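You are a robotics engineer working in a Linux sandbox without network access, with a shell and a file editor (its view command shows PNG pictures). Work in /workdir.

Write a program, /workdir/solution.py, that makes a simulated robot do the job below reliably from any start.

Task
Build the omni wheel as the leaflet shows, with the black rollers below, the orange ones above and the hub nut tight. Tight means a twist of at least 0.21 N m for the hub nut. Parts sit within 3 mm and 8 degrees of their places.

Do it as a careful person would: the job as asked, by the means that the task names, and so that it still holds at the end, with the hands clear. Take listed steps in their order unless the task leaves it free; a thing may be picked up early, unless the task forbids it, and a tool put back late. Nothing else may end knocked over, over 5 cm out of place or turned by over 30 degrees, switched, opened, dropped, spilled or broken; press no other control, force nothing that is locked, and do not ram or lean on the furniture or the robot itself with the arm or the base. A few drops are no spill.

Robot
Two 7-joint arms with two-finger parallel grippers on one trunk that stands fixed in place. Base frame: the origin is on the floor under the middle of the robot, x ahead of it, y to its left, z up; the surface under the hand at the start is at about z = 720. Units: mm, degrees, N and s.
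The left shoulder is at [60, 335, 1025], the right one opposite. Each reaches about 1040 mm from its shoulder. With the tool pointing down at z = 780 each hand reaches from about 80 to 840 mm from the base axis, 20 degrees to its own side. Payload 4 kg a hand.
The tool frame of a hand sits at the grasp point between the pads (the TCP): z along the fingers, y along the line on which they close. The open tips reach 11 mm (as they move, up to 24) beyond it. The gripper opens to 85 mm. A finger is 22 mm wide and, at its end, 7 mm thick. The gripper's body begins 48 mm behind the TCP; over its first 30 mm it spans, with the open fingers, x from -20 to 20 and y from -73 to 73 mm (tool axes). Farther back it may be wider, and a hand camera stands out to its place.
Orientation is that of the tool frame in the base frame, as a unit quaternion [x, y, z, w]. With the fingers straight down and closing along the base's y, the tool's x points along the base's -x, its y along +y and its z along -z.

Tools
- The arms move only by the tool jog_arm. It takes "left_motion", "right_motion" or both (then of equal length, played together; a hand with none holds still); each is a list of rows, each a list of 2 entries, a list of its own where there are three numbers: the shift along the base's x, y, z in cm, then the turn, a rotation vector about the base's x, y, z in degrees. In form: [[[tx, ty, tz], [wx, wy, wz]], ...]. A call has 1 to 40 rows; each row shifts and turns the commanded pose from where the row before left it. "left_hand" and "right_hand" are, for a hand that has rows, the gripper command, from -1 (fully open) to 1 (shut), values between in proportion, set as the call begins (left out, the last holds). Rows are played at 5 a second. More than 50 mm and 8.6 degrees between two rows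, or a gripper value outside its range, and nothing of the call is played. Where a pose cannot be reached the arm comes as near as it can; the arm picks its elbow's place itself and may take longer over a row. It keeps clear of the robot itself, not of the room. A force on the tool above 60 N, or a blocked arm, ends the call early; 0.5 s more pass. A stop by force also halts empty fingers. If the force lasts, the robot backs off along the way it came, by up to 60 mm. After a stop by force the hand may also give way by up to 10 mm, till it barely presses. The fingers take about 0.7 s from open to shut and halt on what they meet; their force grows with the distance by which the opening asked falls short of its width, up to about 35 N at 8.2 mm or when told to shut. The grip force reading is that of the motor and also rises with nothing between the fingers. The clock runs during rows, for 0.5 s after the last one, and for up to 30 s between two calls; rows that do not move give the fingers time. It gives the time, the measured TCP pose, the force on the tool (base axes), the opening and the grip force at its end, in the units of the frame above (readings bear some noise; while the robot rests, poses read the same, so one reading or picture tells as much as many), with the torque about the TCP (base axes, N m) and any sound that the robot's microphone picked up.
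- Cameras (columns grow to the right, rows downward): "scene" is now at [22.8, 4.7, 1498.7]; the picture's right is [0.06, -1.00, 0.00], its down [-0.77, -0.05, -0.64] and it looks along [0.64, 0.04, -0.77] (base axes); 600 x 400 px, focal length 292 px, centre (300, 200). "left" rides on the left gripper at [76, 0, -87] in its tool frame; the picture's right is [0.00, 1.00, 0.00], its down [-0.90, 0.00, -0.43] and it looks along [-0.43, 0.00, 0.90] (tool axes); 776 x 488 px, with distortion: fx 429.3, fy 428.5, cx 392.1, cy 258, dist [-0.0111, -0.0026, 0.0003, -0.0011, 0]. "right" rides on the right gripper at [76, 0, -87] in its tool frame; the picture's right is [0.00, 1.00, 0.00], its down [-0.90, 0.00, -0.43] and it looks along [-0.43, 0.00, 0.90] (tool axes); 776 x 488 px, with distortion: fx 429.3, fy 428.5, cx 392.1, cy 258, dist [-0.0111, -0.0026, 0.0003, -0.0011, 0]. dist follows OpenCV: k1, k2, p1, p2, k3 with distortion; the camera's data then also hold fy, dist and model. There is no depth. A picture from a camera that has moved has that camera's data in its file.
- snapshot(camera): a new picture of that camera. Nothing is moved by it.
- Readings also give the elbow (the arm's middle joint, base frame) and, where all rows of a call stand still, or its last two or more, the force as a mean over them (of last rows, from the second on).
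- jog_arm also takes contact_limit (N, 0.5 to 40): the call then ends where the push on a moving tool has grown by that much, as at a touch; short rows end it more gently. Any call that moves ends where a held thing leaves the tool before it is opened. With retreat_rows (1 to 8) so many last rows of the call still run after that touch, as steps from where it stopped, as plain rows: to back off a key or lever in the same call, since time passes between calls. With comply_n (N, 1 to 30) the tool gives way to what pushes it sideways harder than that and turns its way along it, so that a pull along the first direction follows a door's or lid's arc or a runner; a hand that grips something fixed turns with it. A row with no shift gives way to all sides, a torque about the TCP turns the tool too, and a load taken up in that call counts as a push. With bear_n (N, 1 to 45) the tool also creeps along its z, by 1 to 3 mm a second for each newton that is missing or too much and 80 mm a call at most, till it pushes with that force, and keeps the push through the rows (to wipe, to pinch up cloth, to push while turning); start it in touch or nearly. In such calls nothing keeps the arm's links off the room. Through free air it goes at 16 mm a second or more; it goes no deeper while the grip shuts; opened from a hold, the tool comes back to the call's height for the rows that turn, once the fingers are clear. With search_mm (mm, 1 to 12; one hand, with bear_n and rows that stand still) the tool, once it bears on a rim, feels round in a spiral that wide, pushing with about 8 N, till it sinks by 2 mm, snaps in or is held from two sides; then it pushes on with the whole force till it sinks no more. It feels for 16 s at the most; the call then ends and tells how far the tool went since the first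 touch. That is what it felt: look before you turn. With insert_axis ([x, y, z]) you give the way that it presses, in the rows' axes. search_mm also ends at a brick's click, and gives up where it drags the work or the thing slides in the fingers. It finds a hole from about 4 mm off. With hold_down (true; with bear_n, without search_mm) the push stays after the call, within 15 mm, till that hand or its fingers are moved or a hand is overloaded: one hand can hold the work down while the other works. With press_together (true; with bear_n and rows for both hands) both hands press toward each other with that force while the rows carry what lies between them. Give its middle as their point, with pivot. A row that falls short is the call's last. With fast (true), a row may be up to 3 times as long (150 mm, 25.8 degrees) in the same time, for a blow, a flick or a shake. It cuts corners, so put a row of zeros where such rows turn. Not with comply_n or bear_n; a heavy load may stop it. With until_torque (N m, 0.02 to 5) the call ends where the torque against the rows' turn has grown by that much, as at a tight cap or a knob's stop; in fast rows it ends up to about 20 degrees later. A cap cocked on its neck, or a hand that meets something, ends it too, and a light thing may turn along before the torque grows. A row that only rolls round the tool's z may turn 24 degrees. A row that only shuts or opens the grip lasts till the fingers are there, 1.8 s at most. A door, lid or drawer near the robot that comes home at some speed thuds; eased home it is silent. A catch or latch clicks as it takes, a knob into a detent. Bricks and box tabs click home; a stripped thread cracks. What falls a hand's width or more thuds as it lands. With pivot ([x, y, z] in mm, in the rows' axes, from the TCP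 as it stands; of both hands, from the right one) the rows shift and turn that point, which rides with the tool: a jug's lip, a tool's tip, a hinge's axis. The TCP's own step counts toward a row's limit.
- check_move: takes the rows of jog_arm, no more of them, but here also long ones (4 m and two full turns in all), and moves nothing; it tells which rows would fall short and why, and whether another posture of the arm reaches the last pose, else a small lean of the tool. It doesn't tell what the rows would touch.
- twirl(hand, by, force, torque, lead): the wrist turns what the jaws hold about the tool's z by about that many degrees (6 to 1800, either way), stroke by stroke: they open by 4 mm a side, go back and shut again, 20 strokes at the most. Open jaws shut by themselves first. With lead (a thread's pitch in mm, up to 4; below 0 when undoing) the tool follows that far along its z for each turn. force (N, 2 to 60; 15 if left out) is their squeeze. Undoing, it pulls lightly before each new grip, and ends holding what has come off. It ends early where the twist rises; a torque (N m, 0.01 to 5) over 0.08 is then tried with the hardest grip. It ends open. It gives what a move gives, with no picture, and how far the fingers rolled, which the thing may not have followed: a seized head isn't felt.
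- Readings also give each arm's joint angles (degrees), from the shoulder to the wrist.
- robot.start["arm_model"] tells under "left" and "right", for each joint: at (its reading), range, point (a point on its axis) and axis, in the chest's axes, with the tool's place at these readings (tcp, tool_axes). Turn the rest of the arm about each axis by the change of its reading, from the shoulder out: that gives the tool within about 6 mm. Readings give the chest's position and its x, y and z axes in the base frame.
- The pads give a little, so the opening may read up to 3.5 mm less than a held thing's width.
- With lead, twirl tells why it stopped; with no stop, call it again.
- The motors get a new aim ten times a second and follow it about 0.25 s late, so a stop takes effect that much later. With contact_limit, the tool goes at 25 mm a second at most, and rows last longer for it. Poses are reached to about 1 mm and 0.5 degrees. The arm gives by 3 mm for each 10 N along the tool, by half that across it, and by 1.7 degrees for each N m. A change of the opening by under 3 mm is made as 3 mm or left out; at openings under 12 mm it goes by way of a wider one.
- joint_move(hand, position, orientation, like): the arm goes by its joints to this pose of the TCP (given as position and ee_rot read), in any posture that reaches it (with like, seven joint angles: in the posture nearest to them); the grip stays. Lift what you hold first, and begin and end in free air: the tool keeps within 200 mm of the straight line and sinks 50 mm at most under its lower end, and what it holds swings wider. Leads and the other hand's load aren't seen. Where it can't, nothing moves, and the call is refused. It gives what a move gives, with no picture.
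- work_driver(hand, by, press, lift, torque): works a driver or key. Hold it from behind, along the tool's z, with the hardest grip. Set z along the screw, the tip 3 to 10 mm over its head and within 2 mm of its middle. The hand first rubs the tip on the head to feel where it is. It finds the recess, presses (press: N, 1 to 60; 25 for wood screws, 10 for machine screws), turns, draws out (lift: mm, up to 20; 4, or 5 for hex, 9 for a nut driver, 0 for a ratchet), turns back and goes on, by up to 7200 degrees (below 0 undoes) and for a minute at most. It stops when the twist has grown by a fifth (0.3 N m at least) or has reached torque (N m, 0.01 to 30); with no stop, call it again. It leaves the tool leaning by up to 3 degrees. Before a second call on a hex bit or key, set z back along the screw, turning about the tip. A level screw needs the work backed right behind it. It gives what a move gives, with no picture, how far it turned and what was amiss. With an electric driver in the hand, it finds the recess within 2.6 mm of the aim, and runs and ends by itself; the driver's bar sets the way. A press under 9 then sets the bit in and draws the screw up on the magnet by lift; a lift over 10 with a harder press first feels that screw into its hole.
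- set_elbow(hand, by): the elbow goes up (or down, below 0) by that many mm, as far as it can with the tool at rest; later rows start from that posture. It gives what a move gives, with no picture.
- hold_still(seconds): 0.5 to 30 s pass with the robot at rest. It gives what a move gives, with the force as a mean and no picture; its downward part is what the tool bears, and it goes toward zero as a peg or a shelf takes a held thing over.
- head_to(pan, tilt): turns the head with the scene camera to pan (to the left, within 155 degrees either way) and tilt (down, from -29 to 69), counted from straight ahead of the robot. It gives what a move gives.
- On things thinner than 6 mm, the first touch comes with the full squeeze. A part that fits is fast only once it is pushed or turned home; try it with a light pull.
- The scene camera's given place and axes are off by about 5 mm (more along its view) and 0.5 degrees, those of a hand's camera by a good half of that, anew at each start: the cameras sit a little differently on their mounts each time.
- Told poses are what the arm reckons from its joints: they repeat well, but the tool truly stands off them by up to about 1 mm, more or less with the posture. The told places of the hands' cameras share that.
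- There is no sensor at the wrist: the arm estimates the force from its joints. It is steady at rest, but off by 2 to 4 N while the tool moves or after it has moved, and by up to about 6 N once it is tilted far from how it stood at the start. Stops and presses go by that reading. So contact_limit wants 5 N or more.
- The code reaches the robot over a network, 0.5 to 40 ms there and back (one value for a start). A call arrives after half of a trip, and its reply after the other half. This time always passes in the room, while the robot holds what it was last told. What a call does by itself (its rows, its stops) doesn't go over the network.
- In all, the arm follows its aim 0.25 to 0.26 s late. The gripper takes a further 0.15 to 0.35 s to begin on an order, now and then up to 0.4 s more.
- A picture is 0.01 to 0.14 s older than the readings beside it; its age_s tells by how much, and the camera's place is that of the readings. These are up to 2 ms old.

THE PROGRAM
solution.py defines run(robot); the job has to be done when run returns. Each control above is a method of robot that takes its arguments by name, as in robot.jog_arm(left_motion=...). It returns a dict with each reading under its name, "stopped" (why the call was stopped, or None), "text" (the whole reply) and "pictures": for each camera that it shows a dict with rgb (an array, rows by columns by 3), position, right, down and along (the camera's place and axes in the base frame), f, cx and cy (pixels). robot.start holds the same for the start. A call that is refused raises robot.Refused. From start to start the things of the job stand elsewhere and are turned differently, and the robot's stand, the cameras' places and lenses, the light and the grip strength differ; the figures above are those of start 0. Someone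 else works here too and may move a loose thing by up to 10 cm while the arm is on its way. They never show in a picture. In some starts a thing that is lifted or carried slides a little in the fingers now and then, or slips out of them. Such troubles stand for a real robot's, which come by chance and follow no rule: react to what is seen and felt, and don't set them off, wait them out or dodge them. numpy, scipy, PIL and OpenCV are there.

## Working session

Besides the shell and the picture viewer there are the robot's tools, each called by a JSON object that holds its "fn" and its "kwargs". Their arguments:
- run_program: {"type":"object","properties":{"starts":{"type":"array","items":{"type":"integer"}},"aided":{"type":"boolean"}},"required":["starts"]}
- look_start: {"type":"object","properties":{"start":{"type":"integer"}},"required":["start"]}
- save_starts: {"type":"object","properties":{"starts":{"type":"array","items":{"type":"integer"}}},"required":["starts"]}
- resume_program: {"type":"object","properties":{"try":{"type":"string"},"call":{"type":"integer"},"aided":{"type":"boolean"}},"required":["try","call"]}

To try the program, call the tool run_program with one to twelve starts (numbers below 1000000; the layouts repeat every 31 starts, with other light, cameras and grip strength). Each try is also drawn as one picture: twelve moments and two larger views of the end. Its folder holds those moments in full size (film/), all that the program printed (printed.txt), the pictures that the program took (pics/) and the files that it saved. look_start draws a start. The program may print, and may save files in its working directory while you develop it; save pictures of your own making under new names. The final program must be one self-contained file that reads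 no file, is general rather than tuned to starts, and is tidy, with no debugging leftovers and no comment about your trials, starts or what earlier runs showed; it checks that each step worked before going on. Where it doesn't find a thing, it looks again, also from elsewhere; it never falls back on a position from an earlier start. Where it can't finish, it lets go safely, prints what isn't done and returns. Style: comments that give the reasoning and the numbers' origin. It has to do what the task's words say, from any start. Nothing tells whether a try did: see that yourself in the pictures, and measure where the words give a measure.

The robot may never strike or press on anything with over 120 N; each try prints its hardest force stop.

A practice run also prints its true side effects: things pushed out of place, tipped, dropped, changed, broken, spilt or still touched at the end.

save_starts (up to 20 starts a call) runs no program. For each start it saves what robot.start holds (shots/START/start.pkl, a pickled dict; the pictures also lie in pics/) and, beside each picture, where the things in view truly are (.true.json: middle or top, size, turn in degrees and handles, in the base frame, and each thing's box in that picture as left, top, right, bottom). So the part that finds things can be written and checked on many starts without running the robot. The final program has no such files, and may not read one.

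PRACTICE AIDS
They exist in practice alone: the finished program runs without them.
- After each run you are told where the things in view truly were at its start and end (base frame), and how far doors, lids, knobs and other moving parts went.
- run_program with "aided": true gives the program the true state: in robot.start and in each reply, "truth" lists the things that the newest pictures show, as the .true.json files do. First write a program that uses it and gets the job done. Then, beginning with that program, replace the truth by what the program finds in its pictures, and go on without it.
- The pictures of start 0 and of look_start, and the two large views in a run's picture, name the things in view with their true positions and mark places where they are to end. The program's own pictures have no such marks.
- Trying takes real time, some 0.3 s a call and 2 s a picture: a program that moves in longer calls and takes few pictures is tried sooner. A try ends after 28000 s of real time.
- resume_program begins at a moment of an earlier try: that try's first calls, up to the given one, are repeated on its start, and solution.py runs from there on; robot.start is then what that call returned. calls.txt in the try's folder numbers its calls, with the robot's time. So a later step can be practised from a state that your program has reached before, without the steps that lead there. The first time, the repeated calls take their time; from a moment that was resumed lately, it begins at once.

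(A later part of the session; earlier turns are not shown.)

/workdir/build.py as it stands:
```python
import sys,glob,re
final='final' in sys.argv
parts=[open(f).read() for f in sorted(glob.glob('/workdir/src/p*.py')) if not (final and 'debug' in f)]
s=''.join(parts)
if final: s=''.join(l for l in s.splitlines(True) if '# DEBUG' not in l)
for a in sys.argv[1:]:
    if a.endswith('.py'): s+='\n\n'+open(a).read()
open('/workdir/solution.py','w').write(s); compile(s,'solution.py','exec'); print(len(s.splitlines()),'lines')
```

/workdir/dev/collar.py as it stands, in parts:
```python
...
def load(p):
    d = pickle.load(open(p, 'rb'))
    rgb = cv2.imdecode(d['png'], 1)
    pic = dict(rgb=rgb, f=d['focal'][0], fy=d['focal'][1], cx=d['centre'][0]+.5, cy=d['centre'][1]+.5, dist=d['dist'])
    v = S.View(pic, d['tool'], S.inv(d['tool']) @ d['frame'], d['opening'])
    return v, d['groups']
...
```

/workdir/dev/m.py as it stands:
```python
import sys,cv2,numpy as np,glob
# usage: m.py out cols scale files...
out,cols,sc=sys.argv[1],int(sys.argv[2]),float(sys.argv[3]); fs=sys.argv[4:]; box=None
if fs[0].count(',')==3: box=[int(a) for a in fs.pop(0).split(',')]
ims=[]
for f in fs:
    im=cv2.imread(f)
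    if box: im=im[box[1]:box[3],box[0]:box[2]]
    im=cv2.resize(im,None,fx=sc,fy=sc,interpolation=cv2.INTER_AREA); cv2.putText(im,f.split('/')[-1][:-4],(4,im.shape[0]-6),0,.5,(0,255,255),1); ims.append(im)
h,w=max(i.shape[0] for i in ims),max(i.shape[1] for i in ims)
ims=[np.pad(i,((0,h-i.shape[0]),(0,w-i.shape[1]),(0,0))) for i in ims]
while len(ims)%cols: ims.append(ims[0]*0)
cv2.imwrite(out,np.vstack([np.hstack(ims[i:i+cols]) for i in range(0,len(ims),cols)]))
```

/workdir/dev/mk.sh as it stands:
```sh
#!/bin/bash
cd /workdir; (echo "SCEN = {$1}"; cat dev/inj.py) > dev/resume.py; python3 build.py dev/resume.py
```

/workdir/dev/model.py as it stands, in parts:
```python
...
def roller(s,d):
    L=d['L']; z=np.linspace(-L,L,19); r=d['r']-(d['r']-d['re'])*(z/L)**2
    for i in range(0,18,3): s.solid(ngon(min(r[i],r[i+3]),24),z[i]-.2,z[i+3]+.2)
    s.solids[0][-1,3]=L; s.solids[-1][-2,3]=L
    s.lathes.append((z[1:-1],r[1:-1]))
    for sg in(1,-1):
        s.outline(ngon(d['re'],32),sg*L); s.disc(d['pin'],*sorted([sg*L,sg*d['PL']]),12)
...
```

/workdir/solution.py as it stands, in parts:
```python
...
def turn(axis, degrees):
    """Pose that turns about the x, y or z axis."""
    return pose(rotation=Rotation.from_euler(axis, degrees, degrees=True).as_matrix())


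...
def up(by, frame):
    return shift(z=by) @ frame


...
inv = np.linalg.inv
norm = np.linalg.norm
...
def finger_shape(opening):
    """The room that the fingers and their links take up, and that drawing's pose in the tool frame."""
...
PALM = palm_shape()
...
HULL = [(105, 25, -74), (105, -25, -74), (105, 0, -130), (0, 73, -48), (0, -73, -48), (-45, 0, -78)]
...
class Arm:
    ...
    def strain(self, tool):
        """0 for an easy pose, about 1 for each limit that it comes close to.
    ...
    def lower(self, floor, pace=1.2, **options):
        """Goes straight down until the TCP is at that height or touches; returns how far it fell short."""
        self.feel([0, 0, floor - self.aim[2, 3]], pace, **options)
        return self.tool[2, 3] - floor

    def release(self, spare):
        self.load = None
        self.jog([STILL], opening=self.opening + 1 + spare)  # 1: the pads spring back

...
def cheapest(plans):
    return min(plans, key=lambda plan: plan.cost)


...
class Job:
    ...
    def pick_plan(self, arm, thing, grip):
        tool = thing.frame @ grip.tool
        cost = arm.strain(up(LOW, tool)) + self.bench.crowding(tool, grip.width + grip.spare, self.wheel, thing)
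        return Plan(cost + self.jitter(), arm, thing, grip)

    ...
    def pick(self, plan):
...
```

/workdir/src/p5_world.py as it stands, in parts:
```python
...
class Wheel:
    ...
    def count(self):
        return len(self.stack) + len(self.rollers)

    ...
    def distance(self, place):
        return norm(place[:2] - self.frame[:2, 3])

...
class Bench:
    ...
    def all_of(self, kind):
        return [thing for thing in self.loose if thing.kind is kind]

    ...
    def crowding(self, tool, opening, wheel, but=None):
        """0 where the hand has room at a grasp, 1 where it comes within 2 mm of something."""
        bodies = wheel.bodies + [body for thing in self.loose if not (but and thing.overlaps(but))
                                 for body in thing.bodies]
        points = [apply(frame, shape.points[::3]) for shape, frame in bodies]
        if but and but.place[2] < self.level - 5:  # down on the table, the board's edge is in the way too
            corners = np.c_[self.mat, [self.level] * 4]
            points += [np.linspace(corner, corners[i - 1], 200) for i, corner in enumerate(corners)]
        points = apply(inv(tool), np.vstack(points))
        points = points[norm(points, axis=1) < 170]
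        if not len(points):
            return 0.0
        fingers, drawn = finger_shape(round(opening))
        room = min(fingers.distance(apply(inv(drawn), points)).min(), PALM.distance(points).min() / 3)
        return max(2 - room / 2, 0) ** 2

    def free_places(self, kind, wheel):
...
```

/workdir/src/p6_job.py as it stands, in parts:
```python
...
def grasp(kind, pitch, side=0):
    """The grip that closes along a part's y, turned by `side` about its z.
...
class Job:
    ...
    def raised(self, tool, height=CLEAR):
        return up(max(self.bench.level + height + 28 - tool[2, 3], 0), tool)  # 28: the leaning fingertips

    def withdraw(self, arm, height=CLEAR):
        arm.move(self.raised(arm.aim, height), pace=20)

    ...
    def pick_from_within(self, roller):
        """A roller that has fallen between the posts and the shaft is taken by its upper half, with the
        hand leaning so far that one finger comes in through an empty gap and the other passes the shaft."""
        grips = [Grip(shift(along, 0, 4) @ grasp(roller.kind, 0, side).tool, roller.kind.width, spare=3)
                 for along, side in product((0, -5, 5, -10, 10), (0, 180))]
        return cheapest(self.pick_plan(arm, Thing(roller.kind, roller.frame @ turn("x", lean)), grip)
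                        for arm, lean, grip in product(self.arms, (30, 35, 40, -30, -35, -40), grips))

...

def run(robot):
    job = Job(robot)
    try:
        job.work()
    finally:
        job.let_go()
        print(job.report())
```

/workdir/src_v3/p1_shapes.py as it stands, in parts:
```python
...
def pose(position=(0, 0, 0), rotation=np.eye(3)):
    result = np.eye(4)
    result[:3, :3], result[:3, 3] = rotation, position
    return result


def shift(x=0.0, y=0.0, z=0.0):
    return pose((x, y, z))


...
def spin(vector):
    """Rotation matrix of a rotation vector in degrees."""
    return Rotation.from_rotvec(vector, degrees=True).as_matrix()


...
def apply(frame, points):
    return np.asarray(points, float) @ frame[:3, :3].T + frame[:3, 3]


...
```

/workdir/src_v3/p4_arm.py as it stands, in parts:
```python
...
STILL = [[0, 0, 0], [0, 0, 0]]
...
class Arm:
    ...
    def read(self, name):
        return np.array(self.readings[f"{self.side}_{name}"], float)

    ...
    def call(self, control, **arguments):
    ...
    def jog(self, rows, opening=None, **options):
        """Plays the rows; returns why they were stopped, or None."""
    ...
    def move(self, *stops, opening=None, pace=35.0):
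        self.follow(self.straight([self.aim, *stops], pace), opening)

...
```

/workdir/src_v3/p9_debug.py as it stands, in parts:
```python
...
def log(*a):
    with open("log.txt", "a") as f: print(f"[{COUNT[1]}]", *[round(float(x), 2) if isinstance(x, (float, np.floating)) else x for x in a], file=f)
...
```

View /tmp/a.png

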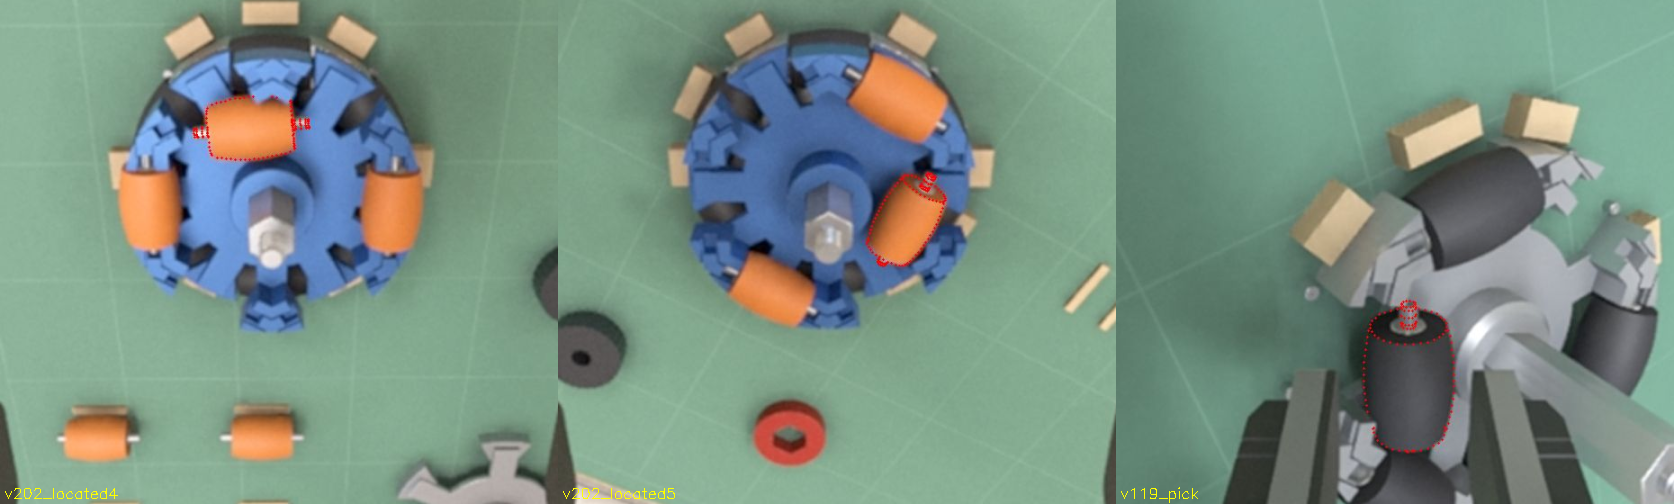

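```bash
cd /workdir && python3 - <<'EOF'
p='src/p6_job.py'; s=open(p).read()
a='''grasp(roller.kind, 0, side).tool, roller.kind.width, spare=3)'''
assert a in s
s=s.replace(a,'''grasp(roller.kind, 0, side).tool, width=17.7, spare=4.5)''')
open(p,'w').write(s)
p='dev/inj.py'; s=open(p).read()
s=s.replace('def run(robot):','''def dropat(job, place, lean=(0, 0, 0)):
    real = Job.carry
    def carry(self, arm, target):
        Job.carry = real
        job.withdraw(arm)
        tool = pose((0, 0, 0), spin(lean) @ arm.aim[:3, :3])
        arm.move(job.raised(shift(*(np.array(place) - apply(tool, arm.load.place))) @ tool), shift(*(np.array(place) - apply(tool, arm.load.place))) @ tool)
        log("INJECT drop at", place)
        arm.call("jog_arm", **{f"{arm.side}_motion": [STILL] * 3, f"{arm.side}_hand": float(1 - (arm.opening + 14) / 42.5)})
        arm.jog([STILL] * 3, opening=0)
    Job.carry = carry
def run(robot):''')
open(p,'w').write(s)
EOF
grep loose runs/024_start{14,17,42}/log.txt; grep -h "pick orange" runs/024_start17/log.txt
dev/mk.sh '("024_start17",232):("dropat(job,(520,-150,795))",1), ("024_start42",303):("dropat(job,(600,-200,795),(0,45,0))",1), ("024_start14",272):("dropat(job,(640,230,795),(0,-50,0))",1)'
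```

```text
runs/024_start14/log.txt:[14] loose 16 mat [ 516.73 -214.64] [839.88 396.06]
runs/024_start17/log.txt:[14] loose 16 mat [ 516.03 -315.71] [837.34 295.68]
runs/024_start42/log.txt:[11] loose 16 mat [ 467.44 -364.8 ] [788.59 245.86]
[153] pick orange roller left 0.1 [ 636.76 -136.52  748.97    0.     -0.      1.55] 180
[170] pick orange roller left 0.23 [ 565.6  -135.64  749.79   -0.      0.01    0.44] 300
[188] pick orange roller left 0.47 [ 637.56 -195.52  749.8     0.      0.02   -0.03] 0
[202] pick orange roller left 0.43 [ 565.82 -195.67  749.88    0.     -0.      0.32] 120
[216] pick orange roller left 1.84 [ 565.89 -255.6   749.82   -0.     -0.      0.14] 60
[232] pick orange roller right 1.75 [ 637.65 -255.53  749.75   -0.      0.02    0.05] 240
1934 lines
```

{"fn": "resume_program", "kwargs": {"try": "024_start17", "call": 232}}

```text
start 17: the program ran to its end; ended at 562 s after 44 calls; force stops 0; side effects: none; picture: runs/041_start17/film.png
truly, at the start (base frame, mm): black roller middle [565.0, 115.0, 750.0], turned -90.0 degrees; black roller middle [565.0, 175.0, 750.0], turned -90.0 degrees; black roller middle [565.0, 235.0, 750.0], turned -90.0 degrees; black roller middle [637.0, 115.0, 750.0], turned -90.0 degrees; black roller middle [637.0, 175.0, 750.0], turned -90.0 degrees; black roller middle [637.0, 235.0, 750.0], turned -90.0 degrees; orange roller middle [565.0, -135.0, 750.0], turned -90.0 degrees; orange roller middle [565.0, -195.0, 750.0], turned -90.0 degrees; orange roller middle [565.0, -255.0, 750.0], turned -90.0 degrees; orange roller middle [637.0, -135.0, 750.0], turned -90.0 degrees; orange roller middle [637.0, -195.0, 750.0], turned -90.0 degrees; orange roller middle [637.0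, -255.0, 750.0], turned -90.0 degrees; middle plate middle [747.0, 170.0, 752.0], turned -90.0 degrees; cover plate middle [747.0, -190.0, 748.0], turned -90.0 degrees; thrust collar middle [762.0, 38.0, 744.0], turned -90.0 degrees; hub nut middle [762.0, -58.0, 747.0], turned -90.0 degrees
truly, at the end (base frame, mm): black roller middle [642.0, 30.0, 751.0], turned -90.0 degrees; black roller middle [642.0, -50.0, 751.0], turned -90.0 degrees; black roller middle [607.0, -30.0, 751.0], turned 29.0 degrees; black roller middle [676.0, -30.0, 751.0], turned -30.0 degrees; black roller middle [607.0, 10.0, 751.0], turned -30.0 degrees; black roller middle [677.0, 10.0, 751.0], turned -150.0 degrees; orange roller middle [661.0, -44.0, 776.0], turned -60.0 degrees; orange roller middle [622.0, 25.0, 776.0], turned -60.0 degrees; orange roller middle [662.0, 24.0, 776.0], turned -120.0 degrees; orange roller middle [601.0, -10.0, 776.0], turned 180.0 degrees; orange roller middle [682.0, -9.0, 776.0], turned 180.0 degrees; orange roller middle [622.0, -44.0, 776.0], turned 60.0 degrees; middle plate middle [642.0, -10.0, 767.0], turned -90.0 degrees; cover plate middle [747.0, -190.0, 748.0], turned -90.0 degrees; thrust collar middle [762.0, 38.0, 744.0], turned -90.0 degrees; hub nut middle [762.0, -58.0, 747.0], turned -90.0 degrees
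scenario ('024_start17', 232) dropat(job,(520,-150,795)) 1.4
Trying again: the orange roller slipped out of the fingers.
count 13 of 13 stuck 0
```

{"fn": "resume_program", "kwargs": {"try": "024_start42", "call": 303}}

```text
start 42: the program ran to its end; ended at 1017 s after 85 calls; force stops 0; side effects: none; picture: runs/042_start42/film.png
truly, at the start (base frame, mm): black roller middle [515.0, 65.0, 750.0], turned -90.0 degrees; black roller middle [515.0, 125.0, 750.0], turned -90.0 degrees; black roller middle [515.0, 185.0, 750.0], turned -90.0 degrees; black roller middle [587.0, 65.0, 750.0], turned -90.0 degrees; black roller middle [587.0, 125.0, 750.0], turned -90.0 degrees; black roller middle [587.0, 185.0, 750.0], turned -90.0 degrees; orange roller middle [515.0, -185.0, 750.0], turned -90.0 degrees; orange roller middle [515.0, -245.0, 750.0], turned -90.0 degrees; orange roller middle [515.0, -305.0, 750.0], turned -90.0 degrees; orange roller middle [587.0, -185.0, 750.0], turned -90.0 degrees; orange roller middle [587.0, -245.0, 750.0], turned -90.0 degrees; orange roller middle [587.0, -305.0, 750.0], turned -90.0 degrees; middle plate middle [697.0, 120.0, 752.0], turned -90.0 degrees; cover plate middle [697.0, -240.0, 748.0], turned -90.0 degrees; thrust collar middle [712.0, -12.0, 744.0], turned -90.0 degrees; hub nut middle [712.0, -108.0, 747.0], turned -90.0 degrees
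truly, at the end (base frame, mm): black roller middle [591.0, -100.0, 751.0], turned -91.0 degrees; black roller middle [557.0, -80.0, 751.0], turned 30.0 degrees; black roller middle [557.0, -39.0, 751.0], turned 150.0 degrees; orange roller middle [611.0, -94.0, 776.0], turned -61.0 degrees; orange roller middle [573.0, -25.0, 776.0], turned -61.0 degrees; orange roller middle [613.0, -25.0, 776.0], turned 59.0 degrees; orange roller middle [632.0, -60.0, 776.0], turned -180.0 degrees; orange roller middle [552.0, -59.0, 776.0], turned 179.0 degrees; orange roller middle [571.0, -94.0, 776.0], turned -121.0 degrees; middle plate middle [592.0, -60.0, 767.0], turned -91.0 degrees; cover plate middle [592.0, -60.0, 788.0], turned -91.0 degrees; thrust collar middle [592.0, -60.0, 800.0], turned -91.0 degrees; hub nut middle [592.0, -59.0, 812.0], turned -117.0 degrees
scenario ('024_start42', 303) dropat(job,(600,-200,795),(0,45,0)) 0.3
Trying again: the right arm does not reach [ 620. -200.  815.] (too far).
Trying again: the hub nut slipped out of the fingers.
count 16 of 16 stuck 0
```

{"fn": "resume_program", "kwargs": {"try": "024_start14", "call": 272}}

```text
start 14: the program ran to its end; ended at 625 s after 40 calls; force stops 0; side effects: none; picture: runs/043_start14/film.png
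truly, at the start (base frame, mm): black roller middle [565.0, 215.0, 750.0], turned -90.0 degrees; black roller middle [565.0, 275.0, 750.0], turned -90.0 degrees; black roller middle [565.0, 335.0, 750.0], turned -90.0 degrees; black roller middle [637.0, 215.0, 750.0], turned -90.0 degrees; black roller middle [637.0, 275.0, 750.0], turned -90.0 degrees; black roller middle [637.0, 335.0, 750.0], turned -90.0 degrees; orange roller middle [565.0, -35.0, 750.0], turned -90.0 degrees; orange roller middle [565.0, -95.0, 750.0], turned -90.0 degrees; orange roller middle [565.0, -155.0, 750.0], turned -90.0 degrees; orange roller middle [637.0, -35.0, 750.0], turned -90.0 degrees; orange roller middle [637.0, -95.0, 750.0], turned -90.0 degrees; orange roller middle [637.0, -155.0, 750.0], turned -90.0 degrees; middle plate middle [747.0, 270.0, 752.0], turned -90.0 degrees; cover plate middle [747.0, -90.0, 748.0], turned -90.0 degrees; thrust collar middle [762.0, 138.0, 744.0], turned -90.0 degrees; hub nut middle [762.0, 42.0, 747.0], turned -90.0 degrees
truly, at the end (base frame, mm): black roller middle [677.0, 70.0, 751.0], turned -30.0 degrees; black roller middle [608.0, 71.0, 751.0], turned 30.0 degrees; black roller middle [642.0, 50.0, 751.0], turned -90.0 degrees; orange roller middle [622.0, 56.0, 776.0], turned -121.0 degrees; orange roller middle [622.0, 125.0, 776.0], turned -61.0 degrees; orange roller middle [662.0, 56.0, 776.0], turned -61.0 degrees; orange roller middle [662.0, 125.0, 776.0], turned -121.0 degrees; orange roller middle [602.0, 91.0, 776.0], turned 180.0 degrees; orange roller middle [682.0, 90.0, 776.0], turned 180.0 degrees; middle plate middle [642.0, 90.0, 767.0], turned -91.0 degrees; cover plate middle [642.0, 90.0, 788.0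], turned -90.0 degrees; thrust collar middle [642.0, 90.0, 800.0], turned -90.0 degrees; hub nut middle [762.0, 42.0, 747.0], turned -90.0 degrees
scenario ('024_start14', 272) dropat(job,(640,230,795),(0,-50,0)) 0.8
Trying again: the thrust collar slipped out of the fingers.
count 15 of 15 stuck 0
```

```bash
cd /workdir && for r in 041_start17 042_start42 043_start14; do echo == $r; grep -v "wheel \[\|carry\|slot \|shaft\|twirl\|held" runs/$r/log.txt | cut -c1-110 | sed -n '/INJECT/,$p'; done
```

```text
== 041_start17
[242] INJECT drop at (520, -150, 795)
[244] TROUBLE the orange roller slipped out of the fingers
[249] pick orange roller left 1.02 [ 524.16 -169.85  749.01   -0.      0.01   -0.02] 240
[256] seen [ 523.03 -169.14  750.34   -0.     -0.02    0.06] 0.67
[259] gripped 18.6 [-0.21 -0.14  0.41  0.08 -0.25  0.08]
[268] lowered -0.92 [ 0.42  0.04 -1.92] [ 0.2 -0.9 -0.6]
== 042_start42
== 043_start14
[284] INJECT drop at (640, 230, 795)
[286] TROUBLE the thrust collar slipped out of the fingers
[291] pick thrust collar left 0.01 [645.02 214.58 740.17  -0.01   0.01   9.31] None
[293] seen [645.02 214.79 740.53   0.03  -0.01   9.88] 0.82
[296] gripped 30.8 [ 0.1   0.23 -0.12 -0.17  0.17  0.09]
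[305] entered 0.18 [-0.35 -0.07 -4.82] [-0.5  3.4 -1.7]
[306] lowered 1.08 [-0.6  3.5 -0.5]
```

```bash
cd /workdir && grep -v "wheel \[\|slot \|shaft\|twirl" runs/042_start42/log.txt | cut -c1-110; sed -n 10,22p runs/042_start42/trace.txt | cut -c1-260
dev/mk.sh '("024_start17",232):("dropat(job,(500,-150,795))",1), ("024_start14",272):("dropat(job,(600,200,762),(80,0,0))",1)'
```

```text
[303] pick hub nut right 0.56 [ 711.6  -108.3   739.53    0.     -0.02   -0.  ] None
[310] seen [ 711.78 -107.96  740.32    0.02    0.02   -0.  ] 0.75
[313] gripped 31.6 [-0.41  0.22 -0.25  0.23  0.28  0.02]
[315] TROUBLE the right arm does not reach [ 620. -200.  815.] (too far)
[315] put down 0.29 [ 628.02 -164.47  739.54    0.      0.      0.17]
[315] carry [25.19 17.17 17.09]
[321] pick hub nut right 0.02 [ 628.02 -164.47  739.54    0.      0.      0.17] None
[324] seen [ 627.01 -165.7   738.88   -1.7     2.      0.17] 0.77
[327] gripped 31.6 [ 0.16  0.07 -0.43 -0.2   0.26 -0.21]
[327] carry [1.05 0.04 0.04]
[328] TROUBLE the hub nut slipped out of the fingers
[333] pick hub nut right 0.01 [ 613.66 -135.11  740.19    2.9     3.34   -0.  ] None
[336] seen [ 613.87 -136.99  740.01   -1.86    2.74    0.12] 0.87
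[339] gripped 31.6 [-0.81 -0.22  0.18  0.04  0.2  -0.22]
[339] put down 0.18 [ 628.02 -164.47  739.54    0.      0.     -0.06]
[339] carry [1.05 0.04 0.12]
[349] pick hub nut right 0.04 [ 627.93 -163.57  739.73    0.01    0.02   -0.  ] None
[352] seen [ 627.94 -164.33  740.08   -0.01   -0.01   -0.  ] 0.78
[355] gripped 32.1 [-0.13 -0.53  0.11 -0.09 -0.04  0.12]
[355] carry [1.05 0.05 0.05]
[357] held [-0.03 -0.01 -0.25  0.05  0.06 -0.  ] 0.68
[359] held [-0.34 -0.26 -0.44 -0.01  0.03 -0.  ] 0.69
[371] nut on 5.04 [-0.49  0.28 -0.96] [-1.2 -0.7 -0.7]
313 r jog_arm 1 {'right_hand': 0.9929411764705882} t 673.2 [ 711.5 -107.6  768.7] F [-0.4 -0.3 -0.2] M [-0.02 -0.14 -0.02] o 31.6 ff 28.7 J [ 23  68  13  41 -12  71 -94] model [ 691  -16   72 -106] E [ 423 -184 1180]   
314 r jog_arm 8 {} t 675.3 [ 711.4 -107.6  855.2] F [-0.2  0.2 -0.7] M [-0.11 -0.04 -0.16] o 31.6 ff 28.7 J [ 22  64  13  35 -12  82 -95] model [ 704  -15   83 -104] E [ 412 -192 1209]   
315 r jog_arm 11 {} t 676.6 [ 681.3 -137.4  854.6] F [ 1.3  0.  -0.7] M [-0.05  0.09 -0.07] o 31.6 ff 28.9 J [ 16  79  13   2 -17 113 -96] model [737 -11 114 -97] E [ 459 -225 1107]   
316 r jog_arm 11 {} t 679.9 [ 627.4 -164.5  777.9] F [ 0.5 -0.1  0. ] M [-0.13  0.06  0.  ] o 31.6 ff 28.8 J [ 25  54  17  74 -16  54 -85] model [ 594  -19   55 -109] E [ 372 -193 1271]   
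317 r jog_arm 9 {'contact_limit': 7} t 682.2 [ 627.6 -164.6  768.5] F [2.1 0.1 0.7] M [-0.04  0.   -0.05] o 31.6 ff 28.9 J [ 25  55  16  74 -16  53 -85] model [ 593  -19   54 -109] E [ 375 -192 1266]   
318 r jog_arm 1 {'right_hand': 0.08470588235294119} t 683.4 [ 627.6 -164.4  767.5] F [1.2 0.8 0.8] M [-0.29  0.15 -0.05] o 39.7 ff 0.1 J [ 25  55  16  74 -16  53 -85] model [ 594  -19   54 -110] E [ 376 -191 1266]   
319 r jog_arm 8 {} t 685.5 [ 627.7 -164.3  855.5] F [ 1.3  1.4 -1.6] M [-0.32  0.18 -0.19] o 39.7 ff 0.0 J [ 25  48  18  70 -15  64 -86] model [ 608  -17   64 -108] E [ 347 -201 1304]   
320 r jog_arm 9 {} t 687.8 [ 627.1 -164.3  968.2] F [ 1.2 -0.9 -0.8] M [ 0.03 -0.01 -0.1 ] o 39.7 ff 0.1 J [ 25  42  19  60 -13  80 -88] model [ 642  -14   80 -105] E [ 320 -214 1334]   
321 r joint_move  {'hand': 'right', 'position': [425.1, -175.7, 1071.5], 'orientation': [0.0, 1.0, 0.001, 0.0], 'like': [-12.3, 17.3, -47.4, 87.1, 12.7, 81.1, 144.3]} t 700.2 [ 425.2 -175.9 1071.2] F [ 1.7 -0.2 -0.2] M [-0.04  0.11 -0.05] o 39.7 ff 0.1 J [-12 
322 r jog_arm 14 {'right_hand': 0.04470588235294126} t 703.6 [ 580.7 -166.4  905.7] F [ 1.4 -1.3  0.1] M [ 0.13  0.08 -0.11] o 39.7 ff 0.0 J [  6  41 -21  77  15  65  75] model [580 -16  66  74] E [ 332 -308 1345]   
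323 r jog_arm 8 {} t 705.8 [ 627.8 -164.3  797.4] F [ 1.3 -1.1 -0.7] M [-0.02  0.14 -0.04] o 39.7 ff 0.0 J [ 10  53 -14  72  13  56  55] model [598 -18  57  51] E [ 391 -280 1279]   
324 r snapshot  {'camera': 'right'} t None [ 627.8 -164.3  797.4] F [ 1.3 -1.1 -0.7] M [-0.02  0.14 -0.04] o 39.7 ff 0.0 J [ 10  53 -14  72  13  56  55] model [598 -18  57  51] E [ 391 -280 1279]   
325 r jog_arm 4 {} t 707.4 [ 629.  -164.4  787.5] F [ 0.8  0.4 -0.6] M [-0.26  0.1  -0.06] o 39.7 ff 0.0 J [ 10  55 -13  69  13  60  55] model [610 -18  60  52] E [ 400 -274 1266]   
1934 lines
```

{"fn": "resume_program", "kwargs": {"try": "024_start17", "call": 232}}

```text
start 17: the program ran to its end; ended at 552 s after 36 calls; force stops 0; side effects: none; picture: runs/044_start17/film.png
truly, at the start (base frame, mm): black roller middle [565.0, 115.0, 750.0], turned -90.0 degrees; black roller middle [565.0, 175.0, 750.0], turned -90.0 degrees; black roller middle [565.0, 235.0, 750.0], turned -90.0 degrees; black roller middle [637.0, 115.0, 750.0], turned -90.0 degrees; black roller middle [637.0, 175.0, 750.0], turned -90.0 degrees; black roller middle [637.0, 235.0, 750.0], turned -90.0 degrees; orange roller middle [565.0, -135.0, 750.0], turned -90.0 degrees; orange roller middle [565.0, -195.0, 750.0], turned -90.0 degrees; orange roller middle [565.0, -255.0, 750.0], turned -90.0 degrees; orange roller middle [637.0, -135.0, 750.0], turned -90.0 degrees; orange roller middle [637.0, -195.0, 750.0], turned -90.0 degrees; orange roller middle [637.0, -255.0, 750.0], turned -90.0 degrees; middle plate middle [747.0, 170.0, 752.0], turned -90.0 degrees; cover plate middle [747.0, -190.0, 748.0], turned -90.0 degrees; thrust collar middle [762.0, 38.0, 744.0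], turned -90.0 degrees; hub nut middle [762.0, -58.0, 747.0], turned -90.0 degrees
truly, at the end (base frame, mm): black roller middle [642.0, 30.0, 751.0], turned -90.0 degrees; black roller middle [642.0, -50.0, 751.0], turned -90.0 degrees; black roller middle [607.0, -30.0, 751.0], turned 29.0 degrees; black roller middle [676.0, -30.0, 751.0], turned -30.0 degrees; black roller middle [607.0, 10.0, 751.0], turned -30.0 degrees; black roller middle [677.0, 10.0, 751.0], turned -150.0 degrees; orange roller middle [661.0, -44.0, 776.0], turned -60.0 degrees; orange roller middle [622.0, 24.0, 776.0], turned -60.0 degrees; orange roller middle [662.0, 24.0, 776.0], turned -120.0 degrees; orange roller middle [601.0, -10.0, 776.0], turned 180.0 degrees; orange roller middle [682.0, -10.0, 776.0], turned 179.0 degrees; orange roller middle [622.0, -44.0, 776.0], turned 60.0 degrees; middle plate middle [642.0, -10.0, 767.0], turned -90.0 degrees; cover plate middle [747.0, -190.0, 748.0], turned -90.0 degrees; thrust collar middle [762.0, 38.0, 744.0], turned -90.0 degrees; hub nut middle [762.0, -58.0, 747.0], turned -90.0 degrees
scenario ('024_start17', 232) dropat(job,(500,-150,795)) 1.2
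Trying again: the orange roller slipped out of the fingers.
count 13 of 13 stuck 0
```

```bash
cd /workdir && grep -v "wheel \[\|carry\|slot \|shaft\|twirl\|held" runs/044_start17/log.txt | cut -c1-110 | sed -n '/INJECT/,$p'; python3 - <<'EOF'
def sub(p, *pairs):
    s = open(p).read()
    for a, b in pairs:
        assert s.count(a) == 1, (p, a, s.count(a))
        s = s.replace(a, b)
    open(p, 'w').write(s)
sub('src/p5_world.py',
('''        points = points[norm(points, axis=1) < 170]
        if not len(points):
            return 0.0
        fingers, drawn = finger_shape(round(opening))
        room = min(fingers.distance(apply(inv(drawn), points)).min(), PALM.distance(points).min() / 3)
        return max(2 - room / 2, 0) ** 2
''', '''        points = points[norm(points, axis=1) < 170]
        fingers, drawn = finger_shape(round(opening))
        # The hand's body is known only roughly, so it gets three times the room.
        body = np.r_[PALM.distance(points), apply(tool, HULL)[:, 2] - self.level]
        room = np.r_[fingers.distance(apply(inv(drawn), points)), body / 3].min()
        return max(2 - room / 2, 0) ** 2
'''))
p='dev/inj.py'; s=open(p).read()
s=s.replace('def run(robot):','''def onedge(job, place):
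    kind = job.wheel.next_kind
    thing = job.bench.all_of(kind)[0]
    plan = cheapest(job.pick_plan(arm, thing, grasp(kind, -35, side)) for arm in job.arms for side in range(0, 360, 20))
    job.pick(plan); arm = plan.arm
    job.withdraw(arm)
    frames = [shift(*place, job.bench.level + 16.2) @ turn("z", yaw) @ turn("y", 90) @ shift(z=-6) for yaw in range(0, 360, 15)]
    tools = [f @ turn("z", s) @ inv(arm.load.frame) for f in frames for s in range(0, 360, 20)]
    tool = min((t for t in tools if t[2, 2] < -0.55 and t[2, 0] > 0 and abs(t[2, 1]) < 0.1), key=lambda t: arm.strain(job.raised(t)))
    arm.move(job.raised(tool), up(5, tool)); arm.lower(tool[2, 3] - 1); arm.release(14)
    arm.move(arm.aim @ shift(z=-50)); job.withdraw(arm)
    log("INJECT on edge")
    job.doubts.append(np.array([*place, 740.]))
def run(robot):''')
open(p,'w').write(s)
EOF
dev/mk.sh '("024_start42",303):("onedge(job,(600,-220))",1)'; python3 -c "
import solution as S, numpy as np
print(S.PALM.distance(np.empty((0,3))))"
```

```text
[242] INJECT drop at (500, -150, 795)
[244] TROUBLE the orange roller slipped out of the fingers
[249] pick orange roller right 0.17 [ 426.72 -164.58  729.76   -0.      0.    137.07] 240
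[251] seen [ 426.18 -163.51  730.11    0.02   -0.01  136.47] 0.78
[254] gripped 18.2 [ 0.96  0.25 -0.3   0.2  -0.09  0.24]
[261] lowered 0.52 [ 0.02 -0.05 -0.48] [-2.3 -1.8  0.7]
1947 lines
[]
```

{"fn": "resume_program", "kwargs": {"try": "024_start42", "call": 303}}

```text
start 42: the program ran to its end; ended at 1216 s after 151 calls; force stops 0; side effects: none; picture: runs/045_start42/film.png
truly, at the start (base frame, mm): black roller middle [515.0, 65.0, 750.0], turned -90.0 degrees; black roller middle [515.0, 125.0, 750.0], turned -90.0 degrees; black roller middle [515.0, 185.0, 750.0], turned -90.0 degrees; black roller middle [587.0, 65.0, 750.0], turned -90.0 degrees; black roller middle [587.0, 125.0, 750.0], turned -90.0 degrees; black roller middle [587.0, 185.0, 750.0], turned -90.0 degrees; orange roller middle [515.0, -185.0, 750.0], turned -90.0 degrees; orange roller middle [515.0, -245.0, 750.0], turned -90.0 degrees; orange roller middle [515.0, -305.0, 750.0], turned -90.0 degrees; orange roller middle [587.0, -185.0, 750.0], turned -90.0 degrees; orange roller middle [587.0, -245.0, 750.0], turned -90.0 degrees; orange roller middle [587.0, -305.0, 750.0], turned -90.0 degrees; middle plate middle [697.0, 120.0, 752.0], turned -90.0 degrees; cover plate middle [697.0, -240.0, 748.0], turned -90.0 degrees; thrust collar middle [712.0, -12.0, 744.0], turned -90.0 degrees; hub nut middle [712.0, -108.0, 747.0], turned -90.0 degrees
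truly, at the end (base frame, mm): black roller middle [592.0, -101.0, 751.0], turned -90.0 degrees; black roller middle [558.0, -80.0, 751.0], turned 30.0 degrees; black roller middle [558.0, -40.0, 751.0], turned 150.0 degrees; orange roller middle [612.0, -95.0, 776.0], turned -60.0 degrees; orange roller middle [573.0, -26.0, 776.0], turned -60.0 degrees; orange roller middle [612.0, -26.0, 776.0], turned 60.0 degrees; orange roller middle [632.0, -60.0, 776.0], turned -179.0 degrees; orange roller middle [553.0, -60.0, 776.0], turned 179.0 degrees; orange roller middle [572.0, -95.0, 776.0], turned -120.0 degrees; middle plate middle [592.0, -60.0, 767.0], turned -90.0 degrees; cover plate middle [592.0, -60.0, 788.0], turned -91.0 degrees; thrust collar middle [592.0, -60.0, 800.0], turned -90.0 degrees; hub nut middle [600.0, -221.0, 756.0], turned 180.0 degrees
scenario ('024_start42', 303) onedge(job,(600,-220)) 0.5
Trying again: no hub nut is to be seen.
Trying again: no hub nut is to be seen.
Trying again: the right arm does not reach [ 165. -244.  883.] (too far).
Trying again: the right arm does not reach [ -11. -175.  883.] (too far).
Trying again: the right arm does not reach [ 113. -419.  883.] (too far).
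Trying again: the right arm does not reach [ 140. -410.  983.] (too far).
Trying again: jog_arm was refused: row 1 steps farther than a row can; nothing moved.
Trying again: the right arm does not reach [  97. -386.  983.] (too far).
Trying again: the right arm does not reach [ 123. -362.  883.] (too far).
Trying again: the right arm does not reach [  72. -422.  883.] (too far).
Trying again: the right arm does not reach [ 148. -379.  993.] (too far).
Trying again: the right arm does not reach [ -18. -156.  883.] (too far).
Trying again: the right arm does not reach [ 115. -193.  883.] (too far).
Trying again: the right arm does not reach [ 129. -234.  883.] (too far).
Trying again: the right arm does not reach [  76. -254.  883.] (too far).
count 15 of 16 stuck 14
```

```bash
cd /workdir; grep -v "wheel \[\|carry\|slot \|shaft\|twirl\|held" runs/045_start42/log.txt | cut -c1-120 | sed -n '/INJECT/,$p' | head -30; ls runs/045_start42/*.jpg | sed 's/.*\///' | tr '\n' ' '; python3 dev/m.py /tmp/a.png 2 0.55 $(ls runs/045_start42/v*_located*.jpg | head -4)
```

```text
[322] INJECT on edge
[333] located hub nut [ 603.86 -159.57  810.7   -10.99  -62.49   91.49] 0.05
[345] TROUBLE no hub nut is to be seen
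[354] located hub nut [ 599.78 -160.07  805.12   58.33  -37.24  -58.56] 0.07
[366] TROUBLE no hub nut is to be seen
[375] located hub nut [ 598.57 -216.79  753.85   77.12   22.29  -20.54] 0.51
[381] located hub nut [ 612.21 -170.72  809.01   67.95   -4.5  -106.78] 0.05
[390] TROUBLE the right arm does not reach [ 165. -244.  883.] (too far)
[396] TROUBLE the right arm does not reach [ -11. -175.  883.] (too far)
[402] TROUBLE the right arm does not reach [ 113. -419.  883.] (too far)
[406] TROUBLE the right arm does not reach [ 140. -410.  983.] (too far)
[410] TROUBLE jog_arm was refused: row 1 steps farther than a row can; nothing moved
[411] TROUBLE the right arm does not reach [  97. -386.  983.] (too far)
[417] TROUBLE the right arm does not reach [ 123. -362.  883.] (too far)
[423] TROUBLE the right arm does not reach [  72. -422.  883.] (too far)
[429] TROUBLE the right arm does not reach [ 148. -379.  993.] (too far)
[434] TROUBLE the right arm does not reach [ -18. -156.  883.] (too far)
[440] TROUBLE the right arm does not reach [ 115. -193.  883.] (too far)
[446] TROUBLE the right arm does not reach [ 129. -234.  883.] (too far)
[452] TROUBLE the right arm does not reach [  76. -254.  883.] (too far)
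v310_pick.jpg v324_notice2.jpg v326_notice3.jpg v328_notice4.jpg v333_located8.jpg v333_located9.jpg v333_notice5.jpg v333_notice6.jpg v333_shaft.jpg v336_notice10.jpg v339_notice11.jpg v342_notice12.jpg v345_notice13.jpg v347_notice14.jpg v349_notice15.jpg v354_located19.jpg v354_located20.jpg v354_notice16.jpg v354_notice17.jpg v354_shaft.jpg v357_notice21.jpg v360_notice22.jpg v363_notice23.jpg v366_notice24.jpg v369_notice25.jpg v375_located26.jpg v375_located27.jpg v377_notice28.jpg v381_located32.jpg v381_located33.jpg v381_notice29.jpg v381_notice30.jpg v381_shaft.jpg v383_notice34.jpg v386_notice35.jpg v395_notice36.jpg v401_notice37.jpg v416_notice38.jpg v422_notice39.jpg v433_notice40.jpg v439_notice41.jpg v445_notice42.jpg v451_notice43.jpg 
```

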